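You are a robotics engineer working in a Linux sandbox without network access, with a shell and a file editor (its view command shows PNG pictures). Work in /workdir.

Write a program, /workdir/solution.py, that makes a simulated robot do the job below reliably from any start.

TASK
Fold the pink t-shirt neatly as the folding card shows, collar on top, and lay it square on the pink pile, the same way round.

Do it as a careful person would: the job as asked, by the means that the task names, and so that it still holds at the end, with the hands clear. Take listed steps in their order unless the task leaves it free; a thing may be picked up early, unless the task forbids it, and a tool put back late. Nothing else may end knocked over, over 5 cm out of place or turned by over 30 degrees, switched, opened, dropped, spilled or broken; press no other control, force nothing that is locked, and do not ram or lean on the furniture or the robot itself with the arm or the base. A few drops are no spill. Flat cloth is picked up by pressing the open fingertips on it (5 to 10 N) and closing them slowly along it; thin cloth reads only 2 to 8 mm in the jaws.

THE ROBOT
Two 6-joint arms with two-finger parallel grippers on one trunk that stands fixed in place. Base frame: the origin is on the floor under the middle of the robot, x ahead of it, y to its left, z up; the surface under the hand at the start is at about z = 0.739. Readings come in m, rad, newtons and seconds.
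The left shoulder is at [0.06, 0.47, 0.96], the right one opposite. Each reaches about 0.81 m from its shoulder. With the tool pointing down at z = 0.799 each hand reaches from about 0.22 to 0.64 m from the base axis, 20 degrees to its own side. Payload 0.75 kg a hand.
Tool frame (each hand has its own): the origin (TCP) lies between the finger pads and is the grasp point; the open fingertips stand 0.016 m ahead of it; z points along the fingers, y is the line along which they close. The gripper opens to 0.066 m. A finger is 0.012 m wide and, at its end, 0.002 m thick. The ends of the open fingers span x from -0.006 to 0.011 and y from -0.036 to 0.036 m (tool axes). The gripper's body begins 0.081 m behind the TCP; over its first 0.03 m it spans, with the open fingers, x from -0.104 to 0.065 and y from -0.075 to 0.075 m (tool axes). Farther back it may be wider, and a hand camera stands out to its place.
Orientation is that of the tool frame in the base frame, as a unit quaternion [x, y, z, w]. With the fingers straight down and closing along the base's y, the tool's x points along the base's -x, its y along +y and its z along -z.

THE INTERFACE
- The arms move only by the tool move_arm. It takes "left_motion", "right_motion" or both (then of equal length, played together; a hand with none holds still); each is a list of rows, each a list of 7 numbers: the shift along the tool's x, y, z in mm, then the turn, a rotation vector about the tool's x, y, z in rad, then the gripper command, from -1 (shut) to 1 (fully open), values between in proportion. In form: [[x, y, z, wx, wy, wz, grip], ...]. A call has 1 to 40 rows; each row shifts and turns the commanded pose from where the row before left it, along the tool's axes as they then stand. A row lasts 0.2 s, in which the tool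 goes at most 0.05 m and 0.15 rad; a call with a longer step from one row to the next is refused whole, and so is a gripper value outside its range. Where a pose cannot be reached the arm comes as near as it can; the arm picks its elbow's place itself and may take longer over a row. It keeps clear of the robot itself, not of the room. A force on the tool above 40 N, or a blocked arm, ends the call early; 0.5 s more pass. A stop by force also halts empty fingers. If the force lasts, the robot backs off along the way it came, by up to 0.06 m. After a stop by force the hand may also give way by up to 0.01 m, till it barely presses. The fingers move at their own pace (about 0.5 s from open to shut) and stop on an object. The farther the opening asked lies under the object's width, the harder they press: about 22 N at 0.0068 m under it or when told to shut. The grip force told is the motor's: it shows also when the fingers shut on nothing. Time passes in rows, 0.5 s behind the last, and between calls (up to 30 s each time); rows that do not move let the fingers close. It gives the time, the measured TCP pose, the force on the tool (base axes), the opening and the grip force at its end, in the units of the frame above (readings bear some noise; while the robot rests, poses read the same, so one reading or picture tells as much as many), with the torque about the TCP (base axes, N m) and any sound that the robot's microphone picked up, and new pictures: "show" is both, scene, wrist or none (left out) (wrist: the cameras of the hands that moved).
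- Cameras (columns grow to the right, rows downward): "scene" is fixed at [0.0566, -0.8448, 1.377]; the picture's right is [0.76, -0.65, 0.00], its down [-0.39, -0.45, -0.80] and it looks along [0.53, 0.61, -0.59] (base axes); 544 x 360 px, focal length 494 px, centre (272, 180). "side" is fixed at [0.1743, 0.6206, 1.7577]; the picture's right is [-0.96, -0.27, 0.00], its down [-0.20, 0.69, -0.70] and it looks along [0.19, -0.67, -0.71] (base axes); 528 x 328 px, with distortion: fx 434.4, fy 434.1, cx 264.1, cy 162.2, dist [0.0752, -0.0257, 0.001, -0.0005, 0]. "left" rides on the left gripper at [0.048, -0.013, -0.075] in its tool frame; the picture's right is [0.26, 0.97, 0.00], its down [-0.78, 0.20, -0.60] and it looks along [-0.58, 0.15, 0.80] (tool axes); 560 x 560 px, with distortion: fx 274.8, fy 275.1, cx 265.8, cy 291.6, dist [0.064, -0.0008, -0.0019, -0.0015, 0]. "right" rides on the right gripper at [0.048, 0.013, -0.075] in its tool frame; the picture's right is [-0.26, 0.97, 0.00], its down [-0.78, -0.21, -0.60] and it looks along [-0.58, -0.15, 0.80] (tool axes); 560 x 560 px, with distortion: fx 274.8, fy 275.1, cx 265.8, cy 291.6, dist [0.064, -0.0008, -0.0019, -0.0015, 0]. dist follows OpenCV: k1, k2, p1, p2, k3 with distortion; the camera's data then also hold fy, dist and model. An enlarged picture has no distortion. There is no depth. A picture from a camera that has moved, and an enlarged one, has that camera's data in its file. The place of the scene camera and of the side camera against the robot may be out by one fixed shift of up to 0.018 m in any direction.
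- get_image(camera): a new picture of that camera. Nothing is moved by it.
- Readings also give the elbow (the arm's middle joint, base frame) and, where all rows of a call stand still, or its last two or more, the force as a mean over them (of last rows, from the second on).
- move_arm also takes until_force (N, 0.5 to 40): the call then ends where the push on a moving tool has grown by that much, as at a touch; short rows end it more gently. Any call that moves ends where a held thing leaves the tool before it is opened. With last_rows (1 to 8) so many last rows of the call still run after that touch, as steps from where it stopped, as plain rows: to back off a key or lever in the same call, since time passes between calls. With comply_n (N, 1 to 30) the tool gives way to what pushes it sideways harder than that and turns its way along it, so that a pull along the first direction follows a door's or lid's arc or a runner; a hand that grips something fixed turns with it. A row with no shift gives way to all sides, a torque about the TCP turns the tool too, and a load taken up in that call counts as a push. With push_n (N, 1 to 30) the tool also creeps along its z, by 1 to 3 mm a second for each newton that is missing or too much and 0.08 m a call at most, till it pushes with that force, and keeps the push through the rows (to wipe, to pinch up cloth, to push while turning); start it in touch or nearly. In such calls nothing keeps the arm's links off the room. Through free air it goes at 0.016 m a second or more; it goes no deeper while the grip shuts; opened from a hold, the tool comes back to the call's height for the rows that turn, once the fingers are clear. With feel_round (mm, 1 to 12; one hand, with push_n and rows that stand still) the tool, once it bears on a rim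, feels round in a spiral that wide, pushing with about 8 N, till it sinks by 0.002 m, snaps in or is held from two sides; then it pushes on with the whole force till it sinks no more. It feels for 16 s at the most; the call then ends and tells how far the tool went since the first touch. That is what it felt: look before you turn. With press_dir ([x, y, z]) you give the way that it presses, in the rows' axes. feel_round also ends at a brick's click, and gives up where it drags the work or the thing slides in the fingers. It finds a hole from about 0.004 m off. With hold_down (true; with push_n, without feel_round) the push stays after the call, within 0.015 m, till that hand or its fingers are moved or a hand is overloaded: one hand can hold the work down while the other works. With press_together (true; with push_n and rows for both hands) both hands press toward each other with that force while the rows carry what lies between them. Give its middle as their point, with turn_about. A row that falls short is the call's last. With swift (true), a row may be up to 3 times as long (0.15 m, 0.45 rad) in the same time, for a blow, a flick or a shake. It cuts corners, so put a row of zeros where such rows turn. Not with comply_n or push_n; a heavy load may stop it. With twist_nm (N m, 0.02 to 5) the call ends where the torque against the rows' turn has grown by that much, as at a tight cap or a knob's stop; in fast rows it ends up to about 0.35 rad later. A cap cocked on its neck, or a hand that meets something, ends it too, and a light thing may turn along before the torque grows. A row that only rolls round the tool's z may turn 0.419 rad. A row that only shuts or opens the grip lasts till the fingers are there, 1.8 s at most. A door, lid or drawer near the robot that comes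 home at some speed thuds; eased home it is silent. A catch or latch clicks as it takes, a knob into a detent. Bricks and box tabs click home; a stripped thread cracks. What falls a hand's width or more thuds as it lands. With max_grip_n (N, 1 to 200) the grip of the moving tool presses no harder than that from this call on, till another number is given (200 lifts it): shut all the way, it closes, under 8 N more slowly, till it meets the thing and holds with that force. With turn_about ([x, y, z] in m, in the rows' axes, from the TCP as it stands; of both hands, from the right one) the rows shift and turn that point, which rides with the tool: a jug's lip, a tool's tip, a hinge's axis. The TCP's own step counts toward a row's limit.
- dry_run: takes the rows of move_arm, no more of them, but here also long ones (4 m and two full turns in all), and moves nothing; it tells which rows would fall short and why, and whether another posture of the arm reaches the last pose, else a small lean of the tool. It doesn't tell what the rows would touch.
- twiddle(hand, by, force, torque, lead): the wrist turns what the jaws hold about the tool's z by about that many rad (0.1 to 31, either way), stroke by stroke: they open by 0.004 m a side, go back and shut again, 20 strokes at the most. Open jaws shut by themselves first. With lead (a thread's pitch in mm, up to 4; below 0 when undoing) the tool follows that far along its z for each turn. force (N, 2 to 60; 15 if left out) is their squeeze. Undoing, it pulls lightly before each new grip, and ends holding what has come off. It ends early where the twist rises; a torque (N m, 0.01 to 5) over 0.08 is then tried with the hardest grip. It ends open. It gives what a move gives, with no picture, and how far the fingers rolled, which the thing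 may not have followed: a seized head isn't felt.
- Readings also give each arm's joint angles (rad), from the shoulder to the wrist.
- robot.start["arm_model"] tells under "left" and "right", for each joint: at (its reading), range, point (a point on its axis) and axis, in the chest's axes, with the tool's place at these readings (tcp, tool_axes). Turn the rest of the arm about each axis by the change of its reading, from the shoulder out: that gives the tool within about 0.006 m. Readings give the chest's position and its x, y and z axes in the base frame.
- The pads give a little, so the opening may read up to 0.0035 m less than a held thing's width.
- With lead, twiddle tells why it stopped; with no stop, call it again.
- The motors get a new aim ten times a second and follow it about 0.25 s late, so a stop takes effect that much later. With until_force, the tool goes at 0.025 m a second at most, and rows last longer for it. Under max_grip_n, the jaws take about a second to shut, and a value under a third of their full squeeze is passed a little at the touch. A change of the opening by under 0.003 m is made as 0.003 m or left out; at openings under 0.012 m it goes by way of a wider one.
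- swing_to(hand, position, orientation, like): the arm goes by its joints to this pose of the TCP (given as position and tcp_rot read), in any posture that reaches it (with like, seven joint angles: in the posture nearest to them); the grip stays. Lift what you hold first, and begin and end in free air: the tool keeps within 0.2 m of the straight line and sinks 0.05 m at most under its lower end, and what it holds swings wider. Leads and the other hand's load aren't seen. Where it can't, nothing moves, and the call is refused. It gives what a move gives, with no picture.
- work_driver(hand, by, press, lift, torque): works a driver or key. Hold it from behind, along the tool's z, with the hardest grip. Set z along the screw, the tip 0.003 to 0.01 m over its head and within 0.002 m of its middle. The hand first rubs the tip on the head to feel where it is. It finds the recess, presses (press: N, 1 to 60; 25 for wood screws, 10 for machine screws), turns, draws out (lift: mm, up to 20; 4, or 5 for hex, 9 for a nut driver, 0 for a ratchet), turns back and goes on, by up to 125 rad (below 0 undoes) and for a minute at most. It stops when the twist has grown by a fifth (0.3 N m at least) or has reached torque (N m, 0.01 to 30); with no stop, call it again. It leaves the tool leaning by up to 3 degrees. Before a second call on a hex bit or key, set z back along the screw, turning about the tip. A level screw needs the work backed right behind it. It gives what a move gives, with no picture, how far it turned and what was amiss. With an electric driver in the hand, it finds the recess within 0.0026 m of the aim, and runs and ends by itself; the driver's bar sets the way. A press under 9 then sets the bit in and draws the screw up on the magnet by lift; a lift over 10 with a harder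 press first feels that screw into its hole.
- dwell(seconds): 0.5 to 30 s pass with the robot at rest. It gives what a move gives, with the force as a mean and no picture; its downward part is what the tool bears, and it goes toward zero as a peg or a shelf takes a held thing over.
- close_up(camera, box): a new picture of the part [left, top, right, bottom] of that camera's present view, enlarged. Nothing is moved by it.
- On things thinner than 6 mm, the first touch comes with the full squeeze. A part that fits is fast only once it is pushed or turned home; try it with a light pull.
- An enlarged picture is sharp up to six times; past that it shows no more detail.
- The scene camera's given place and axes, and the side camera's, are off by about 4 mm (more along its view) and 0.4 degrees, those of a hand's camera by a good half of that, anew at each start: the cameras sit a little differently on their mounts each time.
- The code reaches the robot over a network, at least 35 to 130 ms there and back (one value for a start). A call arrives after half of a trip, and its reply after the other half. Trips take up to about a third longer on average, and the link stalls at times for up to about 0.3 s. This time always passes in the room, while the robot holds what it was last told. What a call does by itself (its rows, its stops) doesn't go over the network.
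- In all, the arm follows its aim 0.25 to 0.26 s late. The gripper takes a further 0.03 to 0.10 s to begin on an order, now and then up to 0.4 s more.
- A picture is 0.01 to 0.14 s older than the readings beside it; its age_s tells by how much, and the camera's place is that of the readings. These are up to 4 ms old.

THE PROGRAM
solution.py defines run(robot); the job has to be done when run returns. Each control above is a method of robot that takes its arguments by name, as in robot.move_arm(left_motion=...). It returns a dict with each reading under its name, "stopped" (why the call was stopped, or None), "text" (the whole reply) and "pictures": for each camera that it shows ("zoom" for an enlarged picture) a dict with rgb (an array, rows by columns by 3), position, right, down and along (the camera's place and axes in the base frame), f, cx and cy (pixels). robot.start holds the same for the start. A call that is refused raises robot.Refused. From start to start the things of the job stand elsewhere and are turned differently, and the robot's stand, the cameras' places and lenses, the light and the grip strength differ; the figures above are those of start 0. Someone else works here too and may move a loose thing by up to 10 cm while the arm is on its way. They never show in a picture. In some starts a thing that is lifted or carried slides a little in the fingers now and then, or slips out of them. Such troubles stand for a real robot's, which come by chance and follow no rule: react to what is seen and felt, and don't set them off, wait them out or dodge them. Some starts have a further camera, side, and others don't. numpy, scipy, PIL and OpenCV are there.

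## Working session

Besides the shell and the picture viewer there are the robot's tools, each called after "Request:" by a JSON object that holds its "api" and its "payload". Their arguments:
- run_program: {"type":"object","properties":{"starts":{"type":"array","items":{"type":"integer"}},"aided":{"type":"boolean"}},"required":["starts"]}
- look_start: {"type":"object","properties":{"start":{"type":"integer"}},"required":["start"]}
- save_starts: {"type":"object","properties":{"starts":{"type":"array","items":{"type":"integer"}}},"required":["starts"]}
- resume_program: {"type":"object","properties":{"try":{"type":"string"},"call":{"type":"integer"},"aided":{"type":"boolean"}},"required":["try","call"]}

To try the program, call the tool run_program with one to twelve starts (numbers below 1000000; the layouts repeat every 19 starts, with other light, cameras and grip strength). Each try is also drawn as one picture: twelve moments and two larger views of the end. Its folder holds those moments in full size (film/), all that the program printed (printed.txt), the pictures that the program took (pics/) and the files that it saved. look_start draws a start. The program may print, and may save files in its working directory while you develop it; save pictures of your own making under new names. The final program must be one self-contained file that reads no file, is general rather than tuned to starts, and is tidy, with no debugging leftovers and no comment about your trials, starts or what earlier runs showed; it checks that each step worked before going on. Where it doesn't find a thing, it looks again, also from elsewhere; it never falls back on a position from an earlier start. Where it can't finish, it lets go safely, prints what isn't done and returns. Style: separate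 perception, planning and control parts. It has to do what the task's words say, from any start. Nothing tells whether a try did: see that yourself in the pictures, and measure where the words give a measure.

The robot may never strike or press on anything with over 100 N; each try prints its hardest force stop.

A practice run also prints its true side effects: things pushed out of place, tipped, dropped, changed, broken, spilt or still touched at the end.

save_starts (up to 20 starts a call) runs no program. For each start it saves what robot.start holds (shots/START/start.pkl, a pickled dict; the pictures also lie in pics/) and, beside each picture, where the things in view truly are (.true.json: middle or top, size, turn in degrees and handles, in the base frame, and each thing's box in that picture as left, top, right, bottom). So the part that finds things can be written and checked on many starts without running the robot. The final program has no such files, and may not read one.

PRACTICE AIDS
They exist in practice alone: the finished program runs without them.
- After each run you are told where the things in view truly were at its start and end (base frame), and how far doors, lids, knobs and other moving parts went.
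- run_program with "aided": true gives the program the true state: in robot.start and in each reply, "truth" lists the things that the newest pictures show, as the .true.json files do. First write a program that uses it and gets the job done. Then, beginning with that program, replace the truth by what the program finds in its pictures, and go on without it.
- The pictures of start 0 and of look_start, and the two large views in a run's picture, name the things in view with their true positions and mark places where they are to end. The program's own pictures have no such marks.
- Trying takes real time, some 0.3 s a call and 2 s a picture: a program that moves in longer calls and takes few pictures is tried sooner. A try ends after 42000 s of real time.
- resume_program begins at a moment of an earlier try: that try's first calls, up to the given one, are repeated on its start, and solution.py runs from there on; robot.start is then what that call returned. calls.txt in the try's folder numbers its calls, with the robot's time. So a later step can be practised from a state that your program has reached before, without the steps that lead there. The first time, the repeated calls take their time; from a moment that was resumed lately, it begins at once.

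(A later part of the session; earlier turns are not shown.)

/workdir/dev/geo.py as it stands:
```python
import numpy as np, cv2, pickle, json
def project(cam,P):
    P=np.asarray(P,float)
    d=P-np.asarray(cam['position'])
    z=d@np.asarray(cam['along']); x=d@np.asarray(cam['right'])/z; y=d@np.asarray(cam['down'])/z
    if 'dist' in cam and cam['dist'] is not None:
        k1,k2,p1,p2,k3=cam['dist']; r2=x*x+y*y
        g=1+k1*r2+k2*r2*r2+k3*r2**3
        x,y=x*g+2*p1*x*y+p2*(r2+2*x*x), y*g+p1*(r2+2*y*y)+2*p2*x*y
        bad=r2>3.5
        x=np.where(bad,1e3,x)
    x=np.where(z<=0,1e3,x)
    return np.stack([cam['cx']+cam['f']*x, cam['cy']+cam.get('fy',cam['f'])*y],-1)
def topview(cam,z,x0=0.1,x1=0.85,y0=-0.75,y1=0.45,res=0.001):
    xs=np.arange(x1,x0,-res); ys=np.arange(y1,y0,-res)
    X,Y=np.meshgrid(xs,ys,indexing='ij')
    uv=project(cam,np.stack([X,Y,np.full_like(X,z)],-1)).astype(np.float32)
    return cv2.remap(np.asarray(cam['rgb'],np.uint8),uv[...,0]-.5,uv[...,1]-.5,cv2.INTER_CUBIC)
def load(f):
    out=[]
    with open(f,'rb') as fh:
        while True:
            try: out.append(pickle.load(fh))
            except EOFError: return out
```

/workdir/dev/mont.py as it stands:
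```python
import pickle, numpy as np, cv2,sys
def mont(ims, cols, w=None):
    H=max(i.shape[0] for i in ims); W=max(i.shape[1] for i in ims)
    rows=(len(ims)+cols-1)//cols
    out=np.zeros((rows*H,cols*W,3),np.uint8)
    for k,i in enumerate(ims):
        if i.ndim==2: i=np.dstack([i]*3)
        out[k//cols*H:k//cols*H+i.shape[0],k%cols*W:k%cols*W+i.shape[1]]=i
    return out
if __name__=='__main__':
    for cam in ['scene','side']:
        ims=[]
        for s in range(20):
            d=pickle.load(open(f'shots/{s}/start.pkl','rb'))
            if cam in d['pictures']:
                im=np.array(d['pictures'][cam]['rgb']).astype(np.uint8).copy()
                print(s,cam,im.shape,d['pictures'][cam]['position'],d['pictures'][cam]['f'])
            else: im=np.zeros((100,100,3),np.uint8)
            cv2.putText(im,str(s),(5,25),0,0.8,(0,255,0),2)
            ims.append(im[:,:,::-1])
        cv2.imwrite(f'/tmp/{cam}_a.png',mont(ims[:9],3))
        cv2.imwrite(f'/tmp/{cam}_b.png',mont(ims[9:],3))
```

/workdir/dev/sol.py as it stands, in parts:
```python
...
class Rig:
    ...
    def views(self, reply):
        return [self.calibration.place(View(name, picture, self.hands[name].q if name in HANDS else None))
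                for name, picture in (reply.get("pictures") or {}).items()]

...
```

```bash
cd /workdir && cat dev/src/c_planning.py dev/src/d_control.py
```

```text
# ----------------------------------------------------------------------------------------------
# Planning
# ----------------------------------------------------------------------------------------------

FOLD = 0.085  # from the shirt's middle line to a side fold

# Left hand's place and yaw in degrees, and the spot of the shirt that it points at; mirrored for the right.
SURVEY = [((0.30, 0.16, 1.05), -20, (0.22, 0.00)), ((0.42, 0.20, 1.02), 25, (0.25, 0.05)),
          ((0.30, 0.26, 0.95), -60, (0.20, 0.05)), ((0.27, 0.14, 0.93), -10, (0.10, 0.05)),
          ((0.44, 0.24, 0.92), -85, (0.28, 0.10)), ((0.40, 0.14, 0.93), -20, (0.33, 0.03))]


def aimed(place, yaw, target):
    """The fingertips at a place, pointing at a target."""
    sight = unit(target - place)
    return Pose(np.array(place, float), tool_axes(yaw, min(np.arccos(-sight[2]), 0.8), bearing(sight)))


def survey_poses(shirt):
    offset = np.clip((shirt.to_base(0.2, 0) - [0.44, 0, 0]) * [0.7, 0.5, 0], [-0.01, -0.06, 0], 0.06)
    return [{name: aimed(place * np.array([1, SIDE[name], 1]) + offset, np.radians(yaw) * SIDE[name],
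                         shirt.to_base(u, v * SIDE[name])) for name in HANDS}
            for place, yaw, (u, v) in SURVEY]


def jaw_yaw(across, near=0.0):
    """The yaw nearest to another at which the fingers close along a direction."""
    return near + wrap(2 * (bearing(across) - np.pi / 2 - near)) / 2


class Pinch:
    """One hand's way to pinch up an edge of a garment.

    The outer fingertip lands on the table just beyond the edge and the inner one on the cloth; the
    tool is tilted so that both touch. edge and outward are given in the garment's frame.
    """

    GAP = 0.009

    def __init__(self, edge, outward, bite, thickness, yaw=0.0, lean=(0.0, 0.0), travel=0.0):
        self.edge, self.outward, self.yaw, self.lean = np.array(edge), unit(outward), yaw, lean
        self.opening = bite + self.GAP
        self.tilt = np.arcsin(thickness / self.opening)
        self.held = self.edge - bite * self.outward
        self.travel = travel

    def pose(self, model, frame):
        """The fingertips' pose on the cloth, leaned about the closing line if the arm is short."""
        outward = frame.direction(*self.outward)
        across = UP * np.sin(self.tilt) - outward * np.cos(self.tilt)
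        place = frame.to_base(*self.edge) + outward * self.GAP + across * self.opening / 2
        upright = tool_axes(jaw_yaw(outward, self.yaw), self.tilt, bearing(-outward))
        wanted = np.cross(frame.direction(*self.lean), UP) @ across
        poses = [Pose(place, turn(across * (wanted + lean)) @ upright)
                 for lean in sorted(np.linspace(-0.5, 0.5, 51), key=abs)]
        return min(poses, key=lambda pose: max(model.stretch(pose), 0))


def side_arc(shirt, held, phase, floor):
    """Where a held spot of a side goes as that side swings over by an angle, never taut."""
    u, v = held
    radius = abs(v) - FOLD
    return shirt.to_base(u, np.sign(v) * (FOLD + radius * np.cos(phase)),
                         floor + 0.75 * radius * np.sin(phase))


# ----------------------------------------------------------------------------------------------
# Control
# ----------------------------------------------------------------------------------------------

class Hand:
    """Turns true fingertip poses into commands for one arm, leading its joints by their friction."""

    FRICTION_LEAD = np.array([0.002, 0.009, 0.009, 0.004, 0.002, 0.005])

    def __init__(self, name, start):
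        self.name, self.model = name, ArmModel(start, name)
        self.update(start)
        self.opening = self.read_opening
        self.restart()

    def update(self, reply):
        self.q = np.array(reply[f"{self.name}_joint angles"])[self.model.used]
        self.read = Pose(np.array(reply[f"{self.name}_position"]),
                         Rotation.from_quat(reply[f"{self.name}_tcp_rot"]).as_matrix())
        self.force = np.array(reply[f"{self.name}_contact_force"])
        self.read_opening = reply[f"{self.name}_opening"]

    def restart(self):
        """Take up from where the hand is."""
        self.command, self.aim, self.aim_q = self.read, self.tip, self.q
        self.lead, self.trim = np.zeros(6), np.zeros(3)

    @property
    def tip(self):
        tool = self.model.corrected(self.q, self.read)
        return shifted(tool, tool.R @ TIP)

    @property
    def holds(self):
        return self.opening == 0 and self.read_opening > 0.0004

    def command_for(self, aim):
        """The next pose to command; the tool leans outward where the arm is too short."""
        self.trim = self.trim * np.exp(-np.linalg.norm(aim.p - self.aim.p) / 0.08)
        q, _ = self.model.solve(self.model.within_reach(shifted(aim, self.trim)), self.aim_q)
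        self.lead = np.clip(self.lead + (q - self.aim_q) / 0.004, -1, 1)
        self.aim, self.aim_q = aim, q
        return self.model.forward(q + self.lead * self.FRICTION_LEAD)[0]

    def row(self, command, opening):
        row = [*(self.command.R.T @ (command.p - self.command.p) * 1000),
               *rotvec(self.command.R.T @ command.R),
               np.clip(2 * opening / FULL_OPENING - 1, -1, 1)]
        self.command, self.opening = command, opening
        return [float(value) for value in row]


class Rig:
    """Both arms and the cameras."""

    def __init__(self, robot):
        self.robot = robot
        self.hands = {name: Hand(name, robot.start) for name in HANDS}
        self.models = {name: hand.model for name, hand in self.hands.items()}
        self.calibration = Calibration(self.models)

    def views(self, reply):
        return [self.calibration.place(View(name, picture, self.hands[name].q if name in HANDS else None))
                for name, picture in (reply.get("pictures") or {}).items()]

    def look(self, *cameras):
        return [view for camera in cameras for view in self.views(self.robot.get_image(camera=camera))]

    def follow(self, paths, openings=None):
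        """Play equally long lists of fingertip poses; returns why it stopped early, or None."""
        hands = [self.hands[name] for name in paths]
        count = len(paths[hands[0].name])
        grips = [np.linspace(hand.opening, (openings or {}).get(hand.name, hand.opening), count + 1)
                 for hand in hands]
        rows = []
        for i in range(count):
            legs = [(hand.command, hand.command_for(paths[hand.name][i])) for hand in hands]
            parts = max(steps_between(*leg, 0.048, 0.145) for leg in legs)
            for part in range(1, parts + 1):
                rows.append([hand.row(between(*leg, part / parts), grip[i + 1])
                             for hand, leg, grip in zip(hands, legs, grips)])
        for first in range(0, len(rows), 40):
            reply = self.robot.move_arm(**{f"{hand.name}_motion": list(motion) for hand, motion
                                           in zip(hands, zip(*rows[first:first + 40]))})
            for hand in self.hands.values():
                hand.update(reply)
            if reply["stopped"] or "out of reach" in reply["text"]:
                for hand in hands:
                    hand.restart()
                return reply["stopped"] or "out of reach"
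        return None

    def glide(self, goals, openings=None, step=0.035, rows=1):
        """Go straight to a pose with each of the hands named."""
        starts = {name: self.hands[name].aim for name in goals}
        rows = max(rows, *(steps_between(starts[name], goals[name], step, 0.12) for name in goals))
        return self.follow({name: [between(starts[name], goal, (i + 1) / rows) for i in range(rows)]
                            for name, goal in goals.items()}, openings)

    def shift(self, shifts, openings=None, step=0.035, rows=1):
        return self.glide({name: shifted(self.hands[name].aim, by) for name, by in shifts.items()},
                          openings, step, rows)

    def stay(self, names, openings=None, rows=1):
        return self.shift(dict.fromkeys(names, 0.0), openings, rows=rows)

    def settle(self, names, tolerance=0.002, axes=(1, 1, 1)):
        """Trim the commands until the fingertips are where they are aimed."""
        for _ in range(2):
            misses = {name: (self.hands[name].aim.p - self.hands[name].tip.p) * axes for name in names}
            off = [name for name in names if np.linalg.norm(misses[name]) > tolerance]
            if not off:
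                return
            for name in off:
                self.hands[name].trim += np.clip(0.8 * misses[name], -0.015, 0.015)
            self.stay(off)

    def press(self, names, force):
        """Sink from just over a surface until the fingertips bear on it with about this force."""
        for _ in range(8):
            shifts = {}
            for name in names:
                hand = self.hands[name]
                missing = force - hand.force[2]
                if missing > 1.5:
                    reach = np.linalg.norm((hand.aim.p - hand.model.shoulder)[:2])
                    shifts[name] = -UP * np.clip(missing * 0.002 * reach ** 2, 0.001, 0.004)
            if not shifts:
                return
            self.shift(shifts)
```

```bash
cd /workdir && cat dev/e7.py dev/surv.py dev/state.py dev/devlog.py dev/build.sh
```

```text
#    travel, sleeve bite, side bite, hem bite/thickness, carry mode, carry bite/thickness
VAR=[(0,.018,.020,.022,.006,'fold',.025,.008),(1,.018,.020,.022,.006,'fold',.025,.008),(0,.018,.020,.022,.009,'open',.028,.009),(1,.018,.020,.022,.009,'fold',.035,.010),
     (0,.015,.016,.028,.008,'fold',.035,.014),(1,.015,.016,.028,.008,'open',.035,.012),(0,.022,.024,.018,.006,'fold',.020,.008),(1,.022,.024,.018,.006,'open',.028,.009),
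     (0,.018,.020,.022,.003,'fold',.030,.004),(1,.018,.020,.028,.012,'fold',.045,.012),(0,.015,.020,.028,.012,'open',.035,.008),(1,.015,.020,.022,.006,'fold',.030,.012)]
STARTS=[0,1,2,3,4,5,6,17,8,12,13,11]
V=VAR[STARTS.index(START%19)]
def overview(rig,shirt,poly,tag,mid=0.19,us=(0.012,0.1,0.2,0.3,0.36)):
    c=shirt.to_base(mid,0); c[0]=min(c[0],0.44); c[1]=np.clip(c[1],-0.02,0.04)
    rig.glide({h:aimed(c+[0,SIDE[h]*0.16,0.27],-SIDE[h]*1.75,shirt.to_base(mid,SIDE[h]*0.07)) for h in HANDS},{h:FULL_OPENING for h in HANDS},step=0.045)
    views=rig.look(*HANDS)
    shirt,share=fit_outline(views,shirt,poly,0.004)
    top(tag,views,shirt,poly); say(tag,fs(shirt),f'{share:.2f}',tlocal(rig,shirt),edges(views,shirt,us))
    snap_at(rig,tag+'s','scene',shirt.to_base(mid,0),0.15)
    return shirt
def slide(rig,shirt,by,spots):
    def poses(f,z): return {h:Pose(f.to_base(*spots[h],z),tool_axes(0)) for h in HANDS}
    rig.glide(poses(shirt,0.05),{h:0 for h in HANDS},step=0.045)
    rig.glide(poses(shirt,0.002),step=0.016)
    rig.press(HANDS,7)
    rig.shift({h:by for h in HANDS},step=0.018)
    rig.shift({h:UP*0.05 for h in HANDS},step=0.025)
    return Frame(shirt.origin+by,shirt.yaw)
def take(rig,shirt,poly,P,tag,height=CLOTH):
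    todo=list(P); frames={h:shirt for h in P}
    for attempt in range(3):
        pose=lambda h:P[h].pose(rig.models[h],frames[h])
        rig.glide({h:shifted(pose(h),UP*0.045) for h in todo},{h:FULL_OPENING for h in todo},step=0.045)
        for h in todo:
            e=P[h].edge; old=frames[h].to_base(*e)
            frames[h],share=fit_outline(rig.look(h),frames[h],poly,height,keep=lambda u,v:np.hypot(u-e[0],v-e[1])<0.085)
            say(tag,h,'local',np.round((frames[h].to_base(*e)-old)*1000),f'{share:.2f}',fs(frames[h]))
        rig.glide({h:shifted(pose(h),UP*0.022) for h in todo},{h:P[h].opening for h in todo},rows=2)
        rig.settle(todo,0.003,(1,1,0))
        rig.glide({h:pose(h) for h in todo},step=0.012)
        rig.press(todo,8)
        for h in todo: snap(rig,tag+h[0]+'0',h,TIPBOX)
        rig.shift({h:-P[h].travel*(P[h].opening/2-0.003)*frames[h].direction(*P[h].outward)-UP*np.sin(P[h].tilt)*P[h].opening/2 for h in todo},{h:0 for h in todo},rows=int(min(P[h].opening for h in todo)/0.0035))
        print(tag,[rig.hands[h].read_opening for h in P],end=' ')
        todo=[h for h in P if not rig.hands[h].holds]
        if not todo: return frames
        rig.shift({h:UP*0.03 for h in todo})
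    raise Trouble('pinch '+tag)
def fold_side(rig,shirt,near,poly,goal,tag):
    s=SIDE[near]; far=HANDS[near=='left']
    u=max(0.025,0.25-shirt.to_base(0,s*0.145)[0])
    P={near:Pinch((0.284,s*0.228),(-0.52,s*0.85),V[1],0.002,travel=V[0]),far:Pinch((u,s*0.1505),(0,s),V[2],0.0015,travel=V[0])}
    held={h:p.held for h,p in P.items()}
    frames=take(rig,shirt,poly,P,tag)
    floor=0.011; ph0=np.radians(55)
    rig.follow({h:[Pose(side_arc(frames[h].moved(0,s*0.012*(1-V[0])),held[h],ph,floor),rig.hands[h].aim.R) for ph in np.linspace(0,ph0,5)[1:]] for h in HANDS})
    rig.glide({h:Pose(side_arc(goal,held[h],ph0,floor),tool_axes(-s*0.4*(h==near))) for h in HANDS},step=0.022)
    views=rig.look(*HANDS)
    shirt,share=fit_outline(views,goal.moved(0,-s*0.015),poly,CLOTH,keep=lambda u,v:v*s<0.04)
    say(tag,'apex',fs(shirt),share,tlocal(rig,shirt))
    N=10; paths={}
    for h in HANDS:
        a=rig.hands[h].aim; off=a.p-side_arc(shirt,held[h],ph0,floor)
        b=Pose(a.p,tool_axes(shirt.yaw-s*0.5*(h==near),0.5*(h==far),bearing(shirt.direction(0,s))))
        paths[h]=[Pose(side_arc(shirt,held[h],ph0+(np.pi-ph0)*t,floor)+off*max(0,1-2*t),between(a,b,t).R) for t in np.arange(1,N+1)/N]
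    rig.follow(paths)
    d=shirt.direction(0,-s)
    rig.shift({h:d*0.010+UP*0.003 for h in HANDS},{h:0.02 for h in HANDS},rows=2)
    rig.shift({h:UP*0.06+d*0.01 for h in HANDS},step=0.03)
    return shirt
def fold_hem(rig,shirt,poly,tag):
    P={h:Pinch((0,SIDE[h]*0.067),(-0.94,SIDE[h]*0.34),V[3],V[4],yaw=SIDE[h]*np.pi/2,lean=(0,-SIDE[h]*0.26),travel=V[0]) for h in HANDS}
    rig.glide({h:Pose(shirt.to_base(0.06,SIDE[h]*0.13,0.15),tool_axes(0)) for h in HANDS},step=0.045)
    rig.glide({h:Pose(shirt.to_base(0.03,SIDE[h]*0.11,0.10),P[h].pose(rig.models[h],shirt).R) for h in HANDS},step=0.045)
    take(rig,shirt,poly,P,tag,0.006)
    R={h:tool_axes(shirt.yaw+SIDE[h]*np.pi/2,0.26,shirt.yaw-SIDE[h]*np.pi/2) for h in HANDS}
    rig.glide({h:Pose(shirt.to_base(0.035,P[h].held[1],0.18),R[h]) for h in HANDS},step=0.022)
    snap_at(rig,tag+'a','scene',shirt.to_base(0.1,0,0.08),0.17)
    for h in HANDS: snap(rig,tag+h[0]+'1',h,TIPBOX)
    rig.glide({h:Pose(shirt.to_base(0.15,P[h].held[1],0.15),R[h]) for h in HANDS},step=0.025)
    views=rig.look(*HANDS)
    for v in views: cv2.imwrite(f's_{tag}{v.camera[0]}2.png',v.rgb[::-1,::-1,::-1])
    ch=Chart(shirt,(0.15,0.45),(-0.04,0.04),0.002); c=ch.cloth(views,0.003).mean(1)
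    end=ch.u[np.argmax(np.cumsum(c))]
    shirt,share=fit_outline(views,shirt.moved(end-0.388,0),poly,0.004,keep=lambda u,v:u>0.29)
    say(tag,'apex',end,fs(shirt),share,tlocal(rig,shirt))
    paths={}
    for h in HANDS:
        a=rig.hands[h].aim; b=Pose(shirt.to_base(0.385-P[h].held[0],P[h].held[1],0.016),tool_axes(shirt.yaw+SIDE[h]*1.75,0.26,shirt.yaw-SIDE[h]*np.pi/2))
        paths[h]=[shifted(between(a,b,t),UP*0.1*t*(1-t)) for t in np.arange(1,10)/9]
    rig.follow(paths)
    snap_at(rig,tag+'b','scene',shirt.to_base(0.29,0),0.15)
    d=shirt.direction(1,0)
    rig.shift({h:d*0.012+UP*0.003 for h in HANDS},{h:0.025 for h in HANDS},rows=2)
    rig.shift({h:UP*0.07+d*0.01 for h in HANDS},step=0.03)
    rig.glide({h:Pose(np.array([0.42,SIDE[h]*0.16,0.95]),tool_axes(SIDE[h]*0.6)) for h in HANDS},step=0.045)
    return shirt
def carry(rig,shirt,poly,pile,tag):
    H=rig.hands['right']; mode,bite,thick=V[5:]
    rig.glide({'left':aimed(np.array([0.36,0.30,0.95]),-1.3,shirt.to_base(0.29,0.15))},step=0.045)
    if mode=='open':
        c=shirt.to_base(0.28,0); a=np.radians(-75)
        rig.glide({'right':Pose(c+UP*0.06,tool_axes(0.9))},{'right':0.06},step=0.045)
        rig.glide({'right':Pose(c+UP*0.015,tool_axes(0.9))},step=0.015); rig.press(['right'],7)
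        c2=np.array([0.40,0.0,H.aim.p[2]])
        rig.glide({'right':Pose(c2,tool_axes(0.9))},step=0.015); rig.press(['right'],7)
        rig.glide({'right':Pose(H.aim.p,tool_axes(0.9+a))}); rig.shift({'right':UP*0.06})
        shirt=Frame(np.r_[c2[:2],shirt.origin[2]],shirt.yaw+a).moved(-0.28,0)
        shirt=overview(rig,shirt,poly,'D2',0.29,(0.21,0.29,0.36))
        rig.glide({'left':aimed(np.array([0.36,0.30,0.95]),-1.3,shirt.to_base(0.15,0))},step=0.045)
        P=Pinch((0.387,0),(1,0),bite,thick,travel=V[0]); sg=1
    else:
        P=Pinch((0.19,0),(-1,0),bite,thick,yaw=np.pi/2,travel=V[0]); sg=-1
    shirt=take(rig,shirt,poly,{'right':P},tag,0.008)['right']
    L=0.197-bite; y0=jaw_yaw(shirt.direction(1,0),P.yaw)
    rig.glide({'right':Pose(shirt.to_base(P.held[0]-sg*0.03,0,0.06),tool_axes(y0))},step=0.015)
    snap(rig,tag+'r1','right',TIPBOX)
    rig.glide({'right':Pose(shirt.to_base(P.held[0]-sg*0.09,0,L+0.02),tool_axes(y0))},step=0.02)
    rig.shift({'right':UP*0.06},step=0.02)
    snap_at(rig,tag+'a','scene',H.aim.p-UP*0.1,0.15); snap(rig,tag+'al','left')
    y1=pile.yaw-np.pi/2
    rig.glide({'right':Pose((H.aim.p+pile.to_base(0,0,L+0.04))/2,tool_axes((y0+y1)/2))},step=0.025)
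    rig.glide({'right':Pose(pile.to_base(-sg*0.10,0,L+0.04),tool_axes(y1)),'left':aimed(np.array([0.38,0.02,0.92]),-1.4,np.array([0.40,-0.12,0.74]))},step=0.025)
    snap_at(rig,tag+'b','scene',H.aim.p-UP*0.12,0.17); snap(rig,tag+'bl','left'); snap(rig,tag+'br','right')
    rig.glide({'right':Pose(pile.to_base(-sg*0.11,0,L-0.012),tool_axes(y1))},step=0.018)
    path=[]
    for t in np.arange(1,15)/14:
        th=t*np.pi/2; d=L-0.012*(1-t)
        path.append(Pose(pile.to_base(-sg*0.0985+sg*d*np.sin(th),0,d*np.cos(th)+0.012*t),tool_axes(y1,0.3*t*(pile.to_base(sg*0.08,0)[0]<0.27),np.pi)))
    rig.follow({'right':path[:7]}); snap_at(rig,tag+'c','scene',pile.to_base(0,0,0.06),0.15); snap(rig,tag+'cl','left')
    rig.follow({'right':path[7:]}); snap_at(rig,tag+'d','scene',pile.to_base(0,0,0.02),0.13)
    d=pile.direction(sg,0)
    rig.shift({'right':d*0.014+UP*0.003},{'right':0.035},rows=3)
    rig.shift({'right':UP*0.08},step=0.02)
    rig.glide({'right':aimed(pile.to_base(0.02,0,0.24),pile.yaw-0.3,pile.to_base(-0.05,0))},{'right':FULL_OPENING},step=0.045)
    views=rig.look('right'); f=pile.moved(-0.2,0)
    top('E',views,f,np.array([(.1005,.09),(.2995,.09),(.2995,-.09),(.1005,-.09)]),0.012,(0.04,0.36),(-0.16,0.16),0.0007)
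    snap_at(rig,'Es','scene',pile.to_base(0,0),0.12); snap(rig,'El','left'); t=tshirt(rig)
    if t: say('E',np.round(pile.to_local(np.array(t['corners']))*1000).tolist(),tlocal(rig,pile))
def run(robot):
    rig,shirt=begin(robot); z=shirt.origin[2]
    for x in (0.27,0.45):
        rig.glide({'right':aimed(np.array([0.36,-0.40,1.08]),0.26,np.array([x,-0.42,z]))},step=0.045); rig.look('right')
        t=truth(rig.robot.last).get('folded pink t-shirt') or truth(robot.start).get('folded pink t-shirt') or dict(centre=[.38,-.45,.77],yaw=-110,foot_top_z=[0,.78])
    pile=Frame(np.r_[t['centre'][:2],z+0.042],np.radians(t['yaw']+90))
    for v in (0.03,-0.03):
        rig.glide({'right':aimed(pile.to_base(0.04,v,0.22),pile.yaw+0.26,pile.to_base(-0.04,0))},step=0.045); rig.look('right')
    try:
        x0=min(shirt.to_base(0,v)[0] for v in (-.15,.15))
        poly=PATTERN; dy=0.10-shirt.origin[1]
        if abs(dy)>0.02:
            shirt=slide(rig,shirt,np.array([0,dy,0]),{'left':(0.21,0.125),'right':(0.19,-0.10)})
            shirt=overview(rig,shirt,poly,'A')
        shirt=fold_side(rig,shirt,'right',poly,Frame(np.array([max(0.235,x0-0.02),-0.025-max(0,x0-0.27),z]),0),'R'); poly=clipped(poly,np.array([0,-1]),FOLD)
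        shirt=overview(rig,shirt,poly,'B')
        c=shirt.to_base(0.025,0.145); dy=np.sqrt(0.567**2-(max(c[0],0.25)-0.06)**2)-0.47-c[1]
        shirt=slide(rig,shirt,np.array([0,dy,0]),{'left':(0.19,0.12),'right':(0.20,-0.06)})
        shirt=overview(rig,shirt,poly,'B2')
        shirt=fold_side(rig,shirt,'left',poly,Frame(np.array([max(0.272,x0),0.04,z]),0),'L'); poly=clipped(poly,np.array([0,1]),FOLD)
        shirt=overview(rig,shirt,poly,'C')
        shirt=fold_hem(rig,shirt,poly,'H'); poly=clipped(poly,np.array([-1,0]),-0.19)
        shirt=overview(rig,shirt,poly,'D',0.29,(0.21,0.29,0.36))
        carry(rig,shirt,poly,pile,'K')
    except Trouble as e: print('TROUBLE',e)
def begin(robot):
    robot=Log(robot); rig=robot.rig=Rig(robot)
    views=rig.views(robot.start)
    robot.cams={v.camera:v for v in views}
    shirt=find_flat_shirt(views,NOMINAL_TABLE)
    for poses in survey_poses(shirt):
        rig.glide(poses)
        views+=rig.look(*HANDS)
    shirt,share=rig.calibration.fit(views,shirt)
    for H in rig.hands.values(): H.aim=H.tip
    say('calib',fs(shirt),share,tlocal(rig,shirt))
    return rig,shirt
def resume(robot):
    S=pickle.load(open(f'/workdir/dev/state_{START}.pkl','rb'))
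    robot=Log(robot); robot.start=S['start']; rig=robot.rig=Rig(robot); rig.calibration.fixed=S['fixed']; robot.last=S['last']
    for h,H in rig.hands.items():
        H.model.errors=S['errors'][h]; H.update(S['last']); H.restart(); H.command=Pose(*S['cmd'][h]); H.opening=S['op'][h]
    robot.cams={c:rig.calibration.place(View(c,dict(p,rgb=np.zeros((int(p['cy']*2)-6,int(p['cx']*2)-6,3))))) for c,p in S['start']['pictures'].items() if c not in HANDS}
    t=S['T']['folded pink t-shirt']
    return rig,S['z'],Frame(np.r_[t['centre'][:2],S['z']+0.042],np.radians(t['yaw']+90))
"""state.py RUN CALL: rebuild calibration and commanded poses of an earlier try for resume_program."""
import sys,pickle; sys.path.insert(0,'/workdir/dev')
from sol import *
from geo import load
def views_of(run):
    out=[]
    for n,cam,pose,q,pic in load(f'/workdir/runs/{run}/views.pkl'):
        v=View(cam,dict(pic,rgb=cv2.imread(f'/workdir/runs/{run}/pics/{n:03d}_{cam}.png')[...,::-1]),q); v.n=n; v.pose=Pose(*pose); out.append(v)
    return out
if __name__=='__main__':
    run,call=sys.argv[1],int(sys.argv[2]); L=load(f'/workdir/runs/{run}/log.pkl'); st=L[0][2]
    models={h:ArmModel(st,h) for h in HANDS}; cal=Calibration(models)
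    vs=[cal.place(v) for v in views_of(run) if v.n<=18]
    shirt,share=cal.fit(vs,find_flat_shirt([v for v in vs if v.n==0],NOMINAL_TABLE)); print(shirt,share)
    rd=lambda r,h:Pose(np.array(r[h+'_position']),Rotation.from_quat(r[h+'_tcp_rot']).as_matrix())
    cmd={h:rd(st,h) for h in HANDS}; op={}; T={}
    for name,kw,r in L[:call+1]:
        for t in sorted(r.get('truth') or [],key=lambda t:t['centre'][2]): T[t['name']]=t
        if name!='move_arm': continue
        last=r
        for h in HANDS:
            for row in kw.get(h+'_motion',[]): c=cmd[h]; cmd[h]=Pose(c.p+c.R@row[:3]/1000,c.R@turn(row[3:6])); op[h]=(row[6]+1)*.033
            if r['stopped'] and h+'_motion' in kw: cmd[h]=rd(r,h)
    print({h:cmd[h].p-rd(last,h).p for h in HANDS})
    pickle.dump(dict(start=st,last=last,errors={h:m.errors for h,m in models.items()},fixed=cal.fixed,cmd={h:tuple(c) for h,c in cmd.items()},op=op,z=shirt.origin[2],T=T),open(f'/workdir/dev/state_{run.split("start")[1]}.pkl','wb'))

import os, pickle, time, re
np.set_printoptions(precision=4, suppress=True, linewidth=200)
_dev=open('dev.txt','w')
def say(*a): print(*a,file=_dev,flush=True)
class Log:
    def __init__(s,robot):
        s.r=robot; s.start=robot.start; s.Refused=robot.Refused; s.n=0; s.rig=None
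        s.f=open('log.pkl','wb'); s.dump('start',{},robot.start)
    def dump(s,name,kw,r):
        r=dict(r); r['pictures']={c:{k:v for k,v in p.items() if k!='rgb'} for c,p in (r.get('pictures') or {}).items()}
        pickle.dump((name,kw,r),s.f); s.f.flush()
    def __getattr__(s,name):
        def call(**kw):
            t=time.time(); r=getattr(s.r,name)(**kw); s.n+=1; s.last=r
            s.dump(name,kw,r)
            msg=f"[{s.n}] {name[:4]} {time.time()-t:.0f}s t={r.get('clock')} {kw.get('camera','')}"
            if name=='move_arm':
                for h in HANDS:
                    if h+'_motion' in kw and s.rig:
                        H=s.rig.hands[h]; H.update(r)
                        msg+=f"| {h[0]} {np.round(H.tip.p*1000).astype(int)} e{np.round((H.tip.p-H.aim.p)*1000,1)} F{np.round(H.force).astype(int)} o{r[h+'_opening']*1000:.1f} "
                bad=[l for l in r['text'].split('\n') if 'out of reach' in l]
                if r.get('stopped') or bad: msg+=f" STOP {r['stopped']} {bad}"; print(f"[{s.n}] STOP {r['stopped']} {[b[:6]+b[55:] for b in bad]}")
            say(msg)
            return r
        return call
def truth(r):
    return {t['name']:t for t in sorted(r.get('truth') or [],key=lambda t:t['centre'][2])}
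START=int(re.findall(r'start(\d+)',os.getcwd())[0])
def snap(rig,tag,cam,box=None):
    r=rig.robot.close_up(camera=cam,box=[int(x) for x in box]) if box is not None else rig.robot.get_image(camera=cam)
    im=np.asarray(list(r['pictures'].values())[0]['rgb'],np.uint8)
    if cam in HANDS: im=im[::-1,::-1]
    cv2.imwrite(f's_{tag}.png',im[...,::-1])
def snap_at(rig,tag,cam,p,size):
    if cam not in rig.robot.cams: return
    v=rig.robot.cams[cam]; c=v.project(np.array(p)); r=size*v.matrix[0,0]/np.linalg.norm(p-v.pose.p); H,W=v.rgb.shape[:2]
    box=[max(0,c[0]-1.3*r),max(0,c[1]-r),min(W,c[0]+1.3*r),min(H,c[1]+r)]
    if box[2]-box[0]>20 and box[3]-box[1]>20: snap(rig,tag,cam,box)
TIPBOX=[130,60,410,340]
def top(tag,views,frame,polygon=None,h=0.005,U=(-0.05,0.45),V=(-0.27,0.27),cell=0.001):
    ch=Chart(frame,U,V,cell); P=ch.points(h); acc=np.zeros(P.shape,np.float32); best=np.zeros(P.shape[:2])
    for v in views:
        ok=v.sample((~ndimage.binary_dilation(ndimage.binary_opening(v.dark,iterations=3),iterations=8,border_value=1)).astype(np.float32),P)
        d=P-v.pose.p; w=(ok>.99)*np.abs(d[...,2])/np.linalg.norm(d,axis=-1)**3
        m=w>best; acc[m]=v.sample(v.rgb,P)[m]; best=np.maximum(best,w)
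    im=np.ascontiguousarray(acc.astype(np.uint8))
    if polygon is not None:
        for q in (polygon-[U[0],V[0]])/cell: cv2.circle(im,(int(q[1]),int(q[0])),2,(0,160,0),-1)
    cv2.imwrite(f's_{tag}.png',im[::-1,::-1,::-1])
def fs(f): return f"({f.origin[0]*1000:.0f},{f.origin[1]*1000:.0f},{np.degrees(f.yaw):.1f})"
def tshirt(rig):
    return truth(rig.robot.last).get('pink t-shirt')
def tlocal(rig,f):
    t=tshirt(rig)
    return None if not t else (np.round(f.to_local(np.array(t['own_corners']+[t['neck']]))*1000).astype(int).tolist(), round((t['top_z']-f.origin[2])*1000))
_vf=open('views.pkl','wb'); _views=Rig.views
def _logged_views(self,reply):
    vs=_views(self,reply)
    for v in vs:
        v.n=self.robot.n; pickle.dump((v.n,v.camera,tuple(v.pose),v.q,{k:x for k,x in reply['pictures'][v.camera].items() if k!='rgb'}),_vf); _vf.flush()
    return vs
Rig.views=_logged_views
def edges(views,f,us,h=0.006):
    ch=Chart(f,(-0.05,0.45),(-0.27,0.27),0.001); c=ch.cloth(views,h)>0; out=[]
    for u in us:
        i=np.flatnonzero(c[int((u+0.05)*1000)]); out.append(f'{i[0]-270}:{i[-1]-270}' if len(i) else '-')
    for v in (-0.07,0,0.07):
        i=np.flatnonzero(c[:,int((v+0.27)*1000)]); out.append(f'u{i[0]-50}:{i[-1]-50}' if len(i) else '-')
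    return ' '.join(out)
#!/bin/bash
cd /workdir; if [ $# -gt 0 ]; then cat dev/src/*.py dev/devlog.py "$@" > solution.py; else cat dev/src/*.py > solution.py; fi
cat dev/src/*.py > dev/sol.py; python3 -m py_compile solution.py; date
```

```bash
cd /workdir && sed -i 's/vs=\[cal.place(v) for v in views_of(run) if v.n<=18\]/vs=views_of(run); vs=[cal.place(v) for v in vs[:12+sum(v.n==0 for v in vs)]]/' dev/state.py && python3 dev/state.py 008_start11 106 && python3 dev/state.py 008_start8 106; sed -n 100,112p runs/008_start11/calls.txt | cut -c1-200; sed -n 100,112p runs/008_start8/calls.txt | cut -c1-200; cat dev/mm.py; nproc; python3 dev/mm.py 008_start0,008_start6,008_start8,008_start11 6 330 D Ka Kb Kc Kd E
```

```text
100 105.7 s move_arm
101 106.8 s move_arm
102 109.8 s move_arm
103 114.5 s move_arm
104 114.6 s get_image
105 114.7 s get_image
106 115.0 s close_up
107 116.6 s move_arm
108 118.5 s move_arm
109 118.6 s get_image
110 119.6 s move_arm
111 120.5 s move_arm
112 121.3 s move_arm
100 121.2 s close_up
101 122.3 s move_arm
102 123.5 s move_arm
103 126.3 s move_arm
104 131.0 s move_arm
105 131.1 s get_image
106 131.3 s get_image
107 131.6 s close_up
108 133.2 s move_arm
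109 135.3 s move_arm
110 135.4 s get_image
111 136.5 s move_arm
112 137.7 s move_arm
import sys,cv2,glob,re,numpy as np
sys.path.insert(0,'/workdir/dev')
from mont import mont
# usage: mm.py runprefix cols size tag...
runs=sorted([r for p in sys.argv[1].split(',') for r in glob.glob(f'/workdir/runs/{p}'+('' if 'start' in p else '*'))],key=lambda r:(r.split('/')[-1][:3],int(re.findall(r'start(\d+)',r)[0]))); cols=int(sys.argv[2]); S=int(sys.argv[3])
ims=[]
for run in runs:
    for n in sys.argv[4:]:
        im=cv2.imread(f'{run}/s_{n}.png')
        if im is None: im=np.zeros((S//2,S,3),np.uint8)
        k=S/max(im.shape[:2])
        im=cv2.resize(im,None,fx=k,fy=k,interpolation=cv2.INTER_AREA if k<1 else cv2.INTER_CUBIC)
        cv2.putText(im,re.findall(r'start(\d+)',run)[0]+' '+n,(3,13),0,0.45,(0,255,0),1); ims.append(im)
cv2.imwrite('/tmp/m.png',mont(ims,cols))
2[ WARN:0@0.408] global loadsave.cpp:275 findDecoder imread_('/workdir/runs/008_start11/pics/008_left.png'): can't open/read file: check file path/integrity
Traceback (most recent call last):
  File "/workdir/dev/state.py", line 13, in <module>
    vs=views_of(run); vs=[cal.place(v) for v in vs[:12+sum(v.n==0 for v in vs)]]
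  File "/workdir/dev/state.py", line 8, in views_of
    v=View(cam,dict(pic,rgb=cv2.imread(f'/workdir/runs/{run}/pics/{n:03d}_{cam}.png')[...,::-1]),q); v.n=n; v.pose=Pose(*pose); out.append(v)
                            ~~~~~~~~~~~~~~~~~~~~~~~~~~~~~~~~~~~~~~~~~~~~~~~~~~~~~~~~~^^^^^^^^^^
TypeError: 'NoneType' object is not subscriptable
```

View /tmp/m.png

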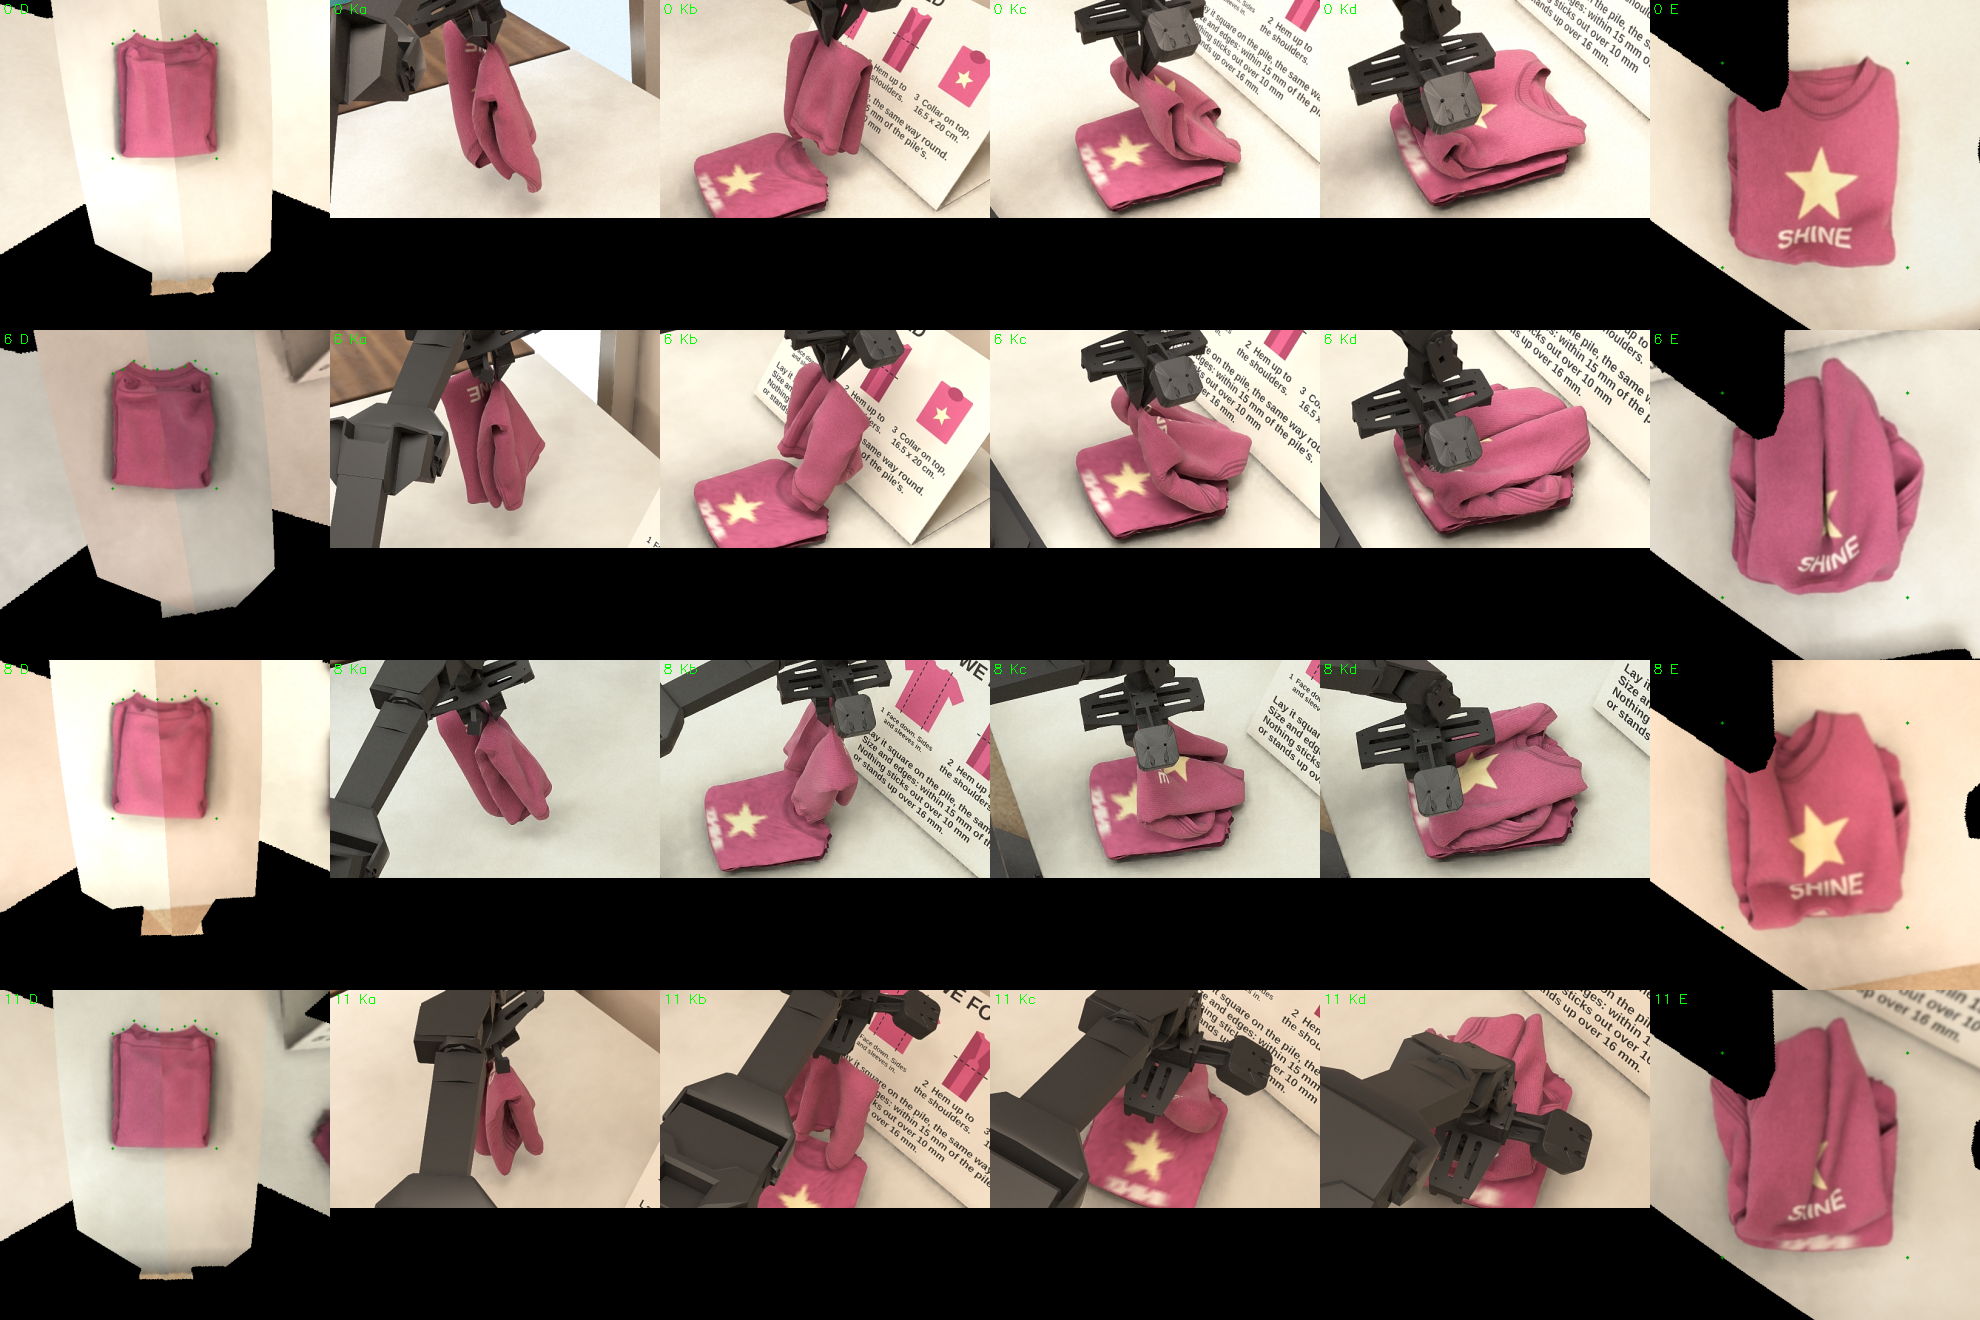

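View /workdir/start0/pics/000_scene.png

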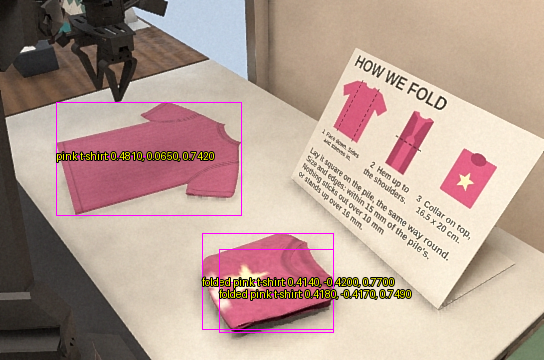

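```bash
cd /workdir && ls runs/008_start11/pics | tr '\n' ' '; echo; ls runs/008_start11; head -30 runs/008_start11/calls.txt; python3 -c "
import sys; sys.path.insert(0,'dev')
from geo import load
print([(n,c) for n,c,*_ in load('runs/008_start11/views.pkl')])"; df -h /workdir
```

```text
000_left.json 000_left.png 000_right.json 000_right.png 000_scene.json 000_scene.png 000_side.json 000_side.png 002_left.json 002_left.png 003_right.json 003_right.png 005_left.json 005_left.png 006_right.json 006_right.png 009_left.json 009_left.png 010_right.json 010_right.png 013_left.json 013_left.png 014_right.json 014_right.png 016_left.json 016_left.png 017_right.json 017_right.png 020_left.json 020_left.png 021_right.json 021_right.png 023_right.json 023_right.png 025_right.json 025_right.png 028_right.json 028_right.png 030_right.json 030_right.png 032_right.json 032_right.png 033_left.json 033_left.png 038_zoom.json 038_zoom.png 039_zoom.json 039_zoom.png 044_left.json 044_left.png 045_right.json 045_right.png 052_left.json 052_left.png 053_right.json 053_right.png 054_zoom.json 054_zoom.png 063_left.json 063_left.png 064_right.json 064_right.png 065_zoom.json 065_zoom.png 067_left.json 067_left.png 069_right.json 069_right.png 075_zoom.json 075_zoom.png 076_zoom.json 076_zoom.png 081_left.json 081_left.png 082_right.json 082_right.png 089_left.json 089_left.png 090_right.json 090_right.png 091_zoom.json 091_zoom.png 096_left.json 096_left.png 097_right.json 097_right.png 104_zoom.json 104_zoom.png 105_zoom.json 105_zoom.png 108_zoom.json 108_zoom.png 109_zoom.json 109_zoom.png 110_zoom.json 110_zoom.png 113_left.json 113_left.png 114_right.json 114_right.png 116_zoom.json 116_zoom.png 123_left.json 123_left.png 124_right.json 124_right.png 125_zoom.json 125_zoom.png 128_right.json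 128_right.png 133_zoom.json 133_zoom.png 136_zoom.json 136_zoom.png 140_zoom.json 140_zoom.png 141_left.json 141_left.png 145_zoom.json 145_zoom.png 146_left.json 146_left.png 147_right.json 147_right.png 150_zoom.json 150_zoom.png 151_left.json 151_left.png 153_zoom.json 153_zoom.png 158_right.json 158_right.png 159_zoom.json 159_zoom.png 160_left.json 160_left.png 
calls.txt
dev.txt
film
film.png
log.pkl
pics
printed.txt
s_B.png
s_B2.png
s_B2s.png
s_Bs.png
s_C.png
s_Cs.png
s_D.png
s_Ds.png
s_E.png
s_El.png
s_Es.png
s_Ha.png
s_Hb.png
s_Hl0.png
s_Hl1.png
s_Hl2.png
s_Hr0.png
s_Hr1.png
s_Hr2.png
s_Ka.png
s_Kal.png
s_Kb.png
s_Kbl.png
s_Kbr.png
s_Kc.png
s_Kcl.png
s_Kd.png
s_Kr0.png
s_Kr1.png
s_Ll0.png
s_Lr0.png
s_Rl0.png
s_Rr0.png
solution.py
views.pkl
1 2.6 s move_arm
2 2.7 s get_image
3 2.8 s get_image
4 4.9 s move_arm
5 5.0 s get_image
6 5.0 s get_image
7 8.2 s move_arm
8 8.3 s get_image
9 8.3 s get_image
10 10.5 s move_arm
11 10.6 s get_image
12 10.6 s get_image
13 13.4 s move_arm
14 13.5 s get_image
15 13.6 s get_image
16 16.3 s move_arm
17 16.4 s get_image
18 16.4 s get_image
19 19.5 s move_arm
20 19.6 s get_image
21 21.1 s move_arm
22 21.2 s get_image
23 23.2 s move_arm
24 23.2 s get_image
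25 24.4 s move_arm
26 24.4 s get_image
27 27.4 s move_arm
28 27.5 s get_image
29 27.6 s get_image
30 28.6 s move_arm
[(0, 'scene'), (0, 'right'), (0, 'left'), (0, 'side'), (2, 'left'), (3, 'right'), (5, 'left'), (6, 'right'), (8, 'left'), (9, 'right'), (11, 'left'), (12, 'right'), (14, 'left'), (15, 'right'), (17, 'left'), (18, 'right'), (20, 'right'), (22, 'right'), (24, 'right'), (26, 'right'), (28, 'right'), (29, 'left'), (38, 'left'), (39, 'right'), (44, 'left'), (45, 'right'), (53, 'left'), (54, 'right'), (57, 'left'), (58, 'right'), (69, 'left'), (70, 'right'), (75, 'left'), (76, 'right'), (81, 'left'), (82, 'right'), (96, 'left'), (97, 'right'), (104, 'left'), (105, 'right'), (109, 'right'), (135, 'right')]
Filesystem      Size  Used Avail Use% Mounted on
/dev/vda        252G  3.1G   79G   4% /
```

```bash
cd /workdir && python3 - <<'E'
s=open('dev/state.py').read()
s=s.replace("""    out=[]
    for n,cam""","""    out=[]; import glob
    files=sorted([f for f in glob.glob(f'/workdir/runs/{run}/pics/*.png') if '/000_' not in f],key=lambda f:int(f.split('/')[-1].split('_')[0]))
    calls=[i for i,(name,kw,r) in enumerate(load(f'/workdir/runs/{run}/log.pkl')) if i and r['pictures']]
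    name=dict(zip(calls[::-1],files[::-1]))
    for n,cam""").replace("cv2.imread(f'/workdir/runs/{run}/pics/{n:03d}_{cam}.png')","cv2.imread(name.get(n,f'/workdir/runs/{run}/pics/000_{cam}.png'))")
open('dev/state.py','w').write(s)
E
python3 dev/state.py 008_start11 106 && python3 dev/state.py 008_start8 107; for s in 0 6; do grep -n "^D " runs/008_start$s/dev.txt; grep -A1 "^D " runs/008_start$s/dev.txt | tail -1; done; python3 dev/mm.py 008_start11 3 620 Ds Kr0 Kr1 Kal Kbl Kbr
```

```text
Frame(origin=array([0.21117426, 0.08762396, 0.74334301]), yaw=np.float64(0.137865250172182)) 0.9544034978138664
{'left': array([ 0.00380991, -0.0007154 ,  0.00088152]), 'right': array([0.0037884 , 0.00121361, 0.00098179])}
Frame(origin=array([0.26549335, 0.10252189, 0.74476596]), yaw=np.float64(-0.062157326198421944)) 0.9551569506726457
{'left': array([0.00338398, 0.00124409, 0.00100796]), 'right': array([0.00300907, 0.00017856, 0.00050286])}
119:D (191,63,-5.7) 0.56 ([[385, -49], [363, 20], [328, -67], [312, 47], [391, -9]], 38) -86:73 -84:74 -85:78 u199:381 u192:380 u197:377
[106] clos 0s t=None scene
132:D (205,68,-10.1) 0.62 ([[355, -58], [358, 45], [319, -53], [308, 50], [387, 9]], 38) -76:87 -82:84 -75:84 u194:375 u190:381 u196:385
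[118] clos 0s t=None scene
```

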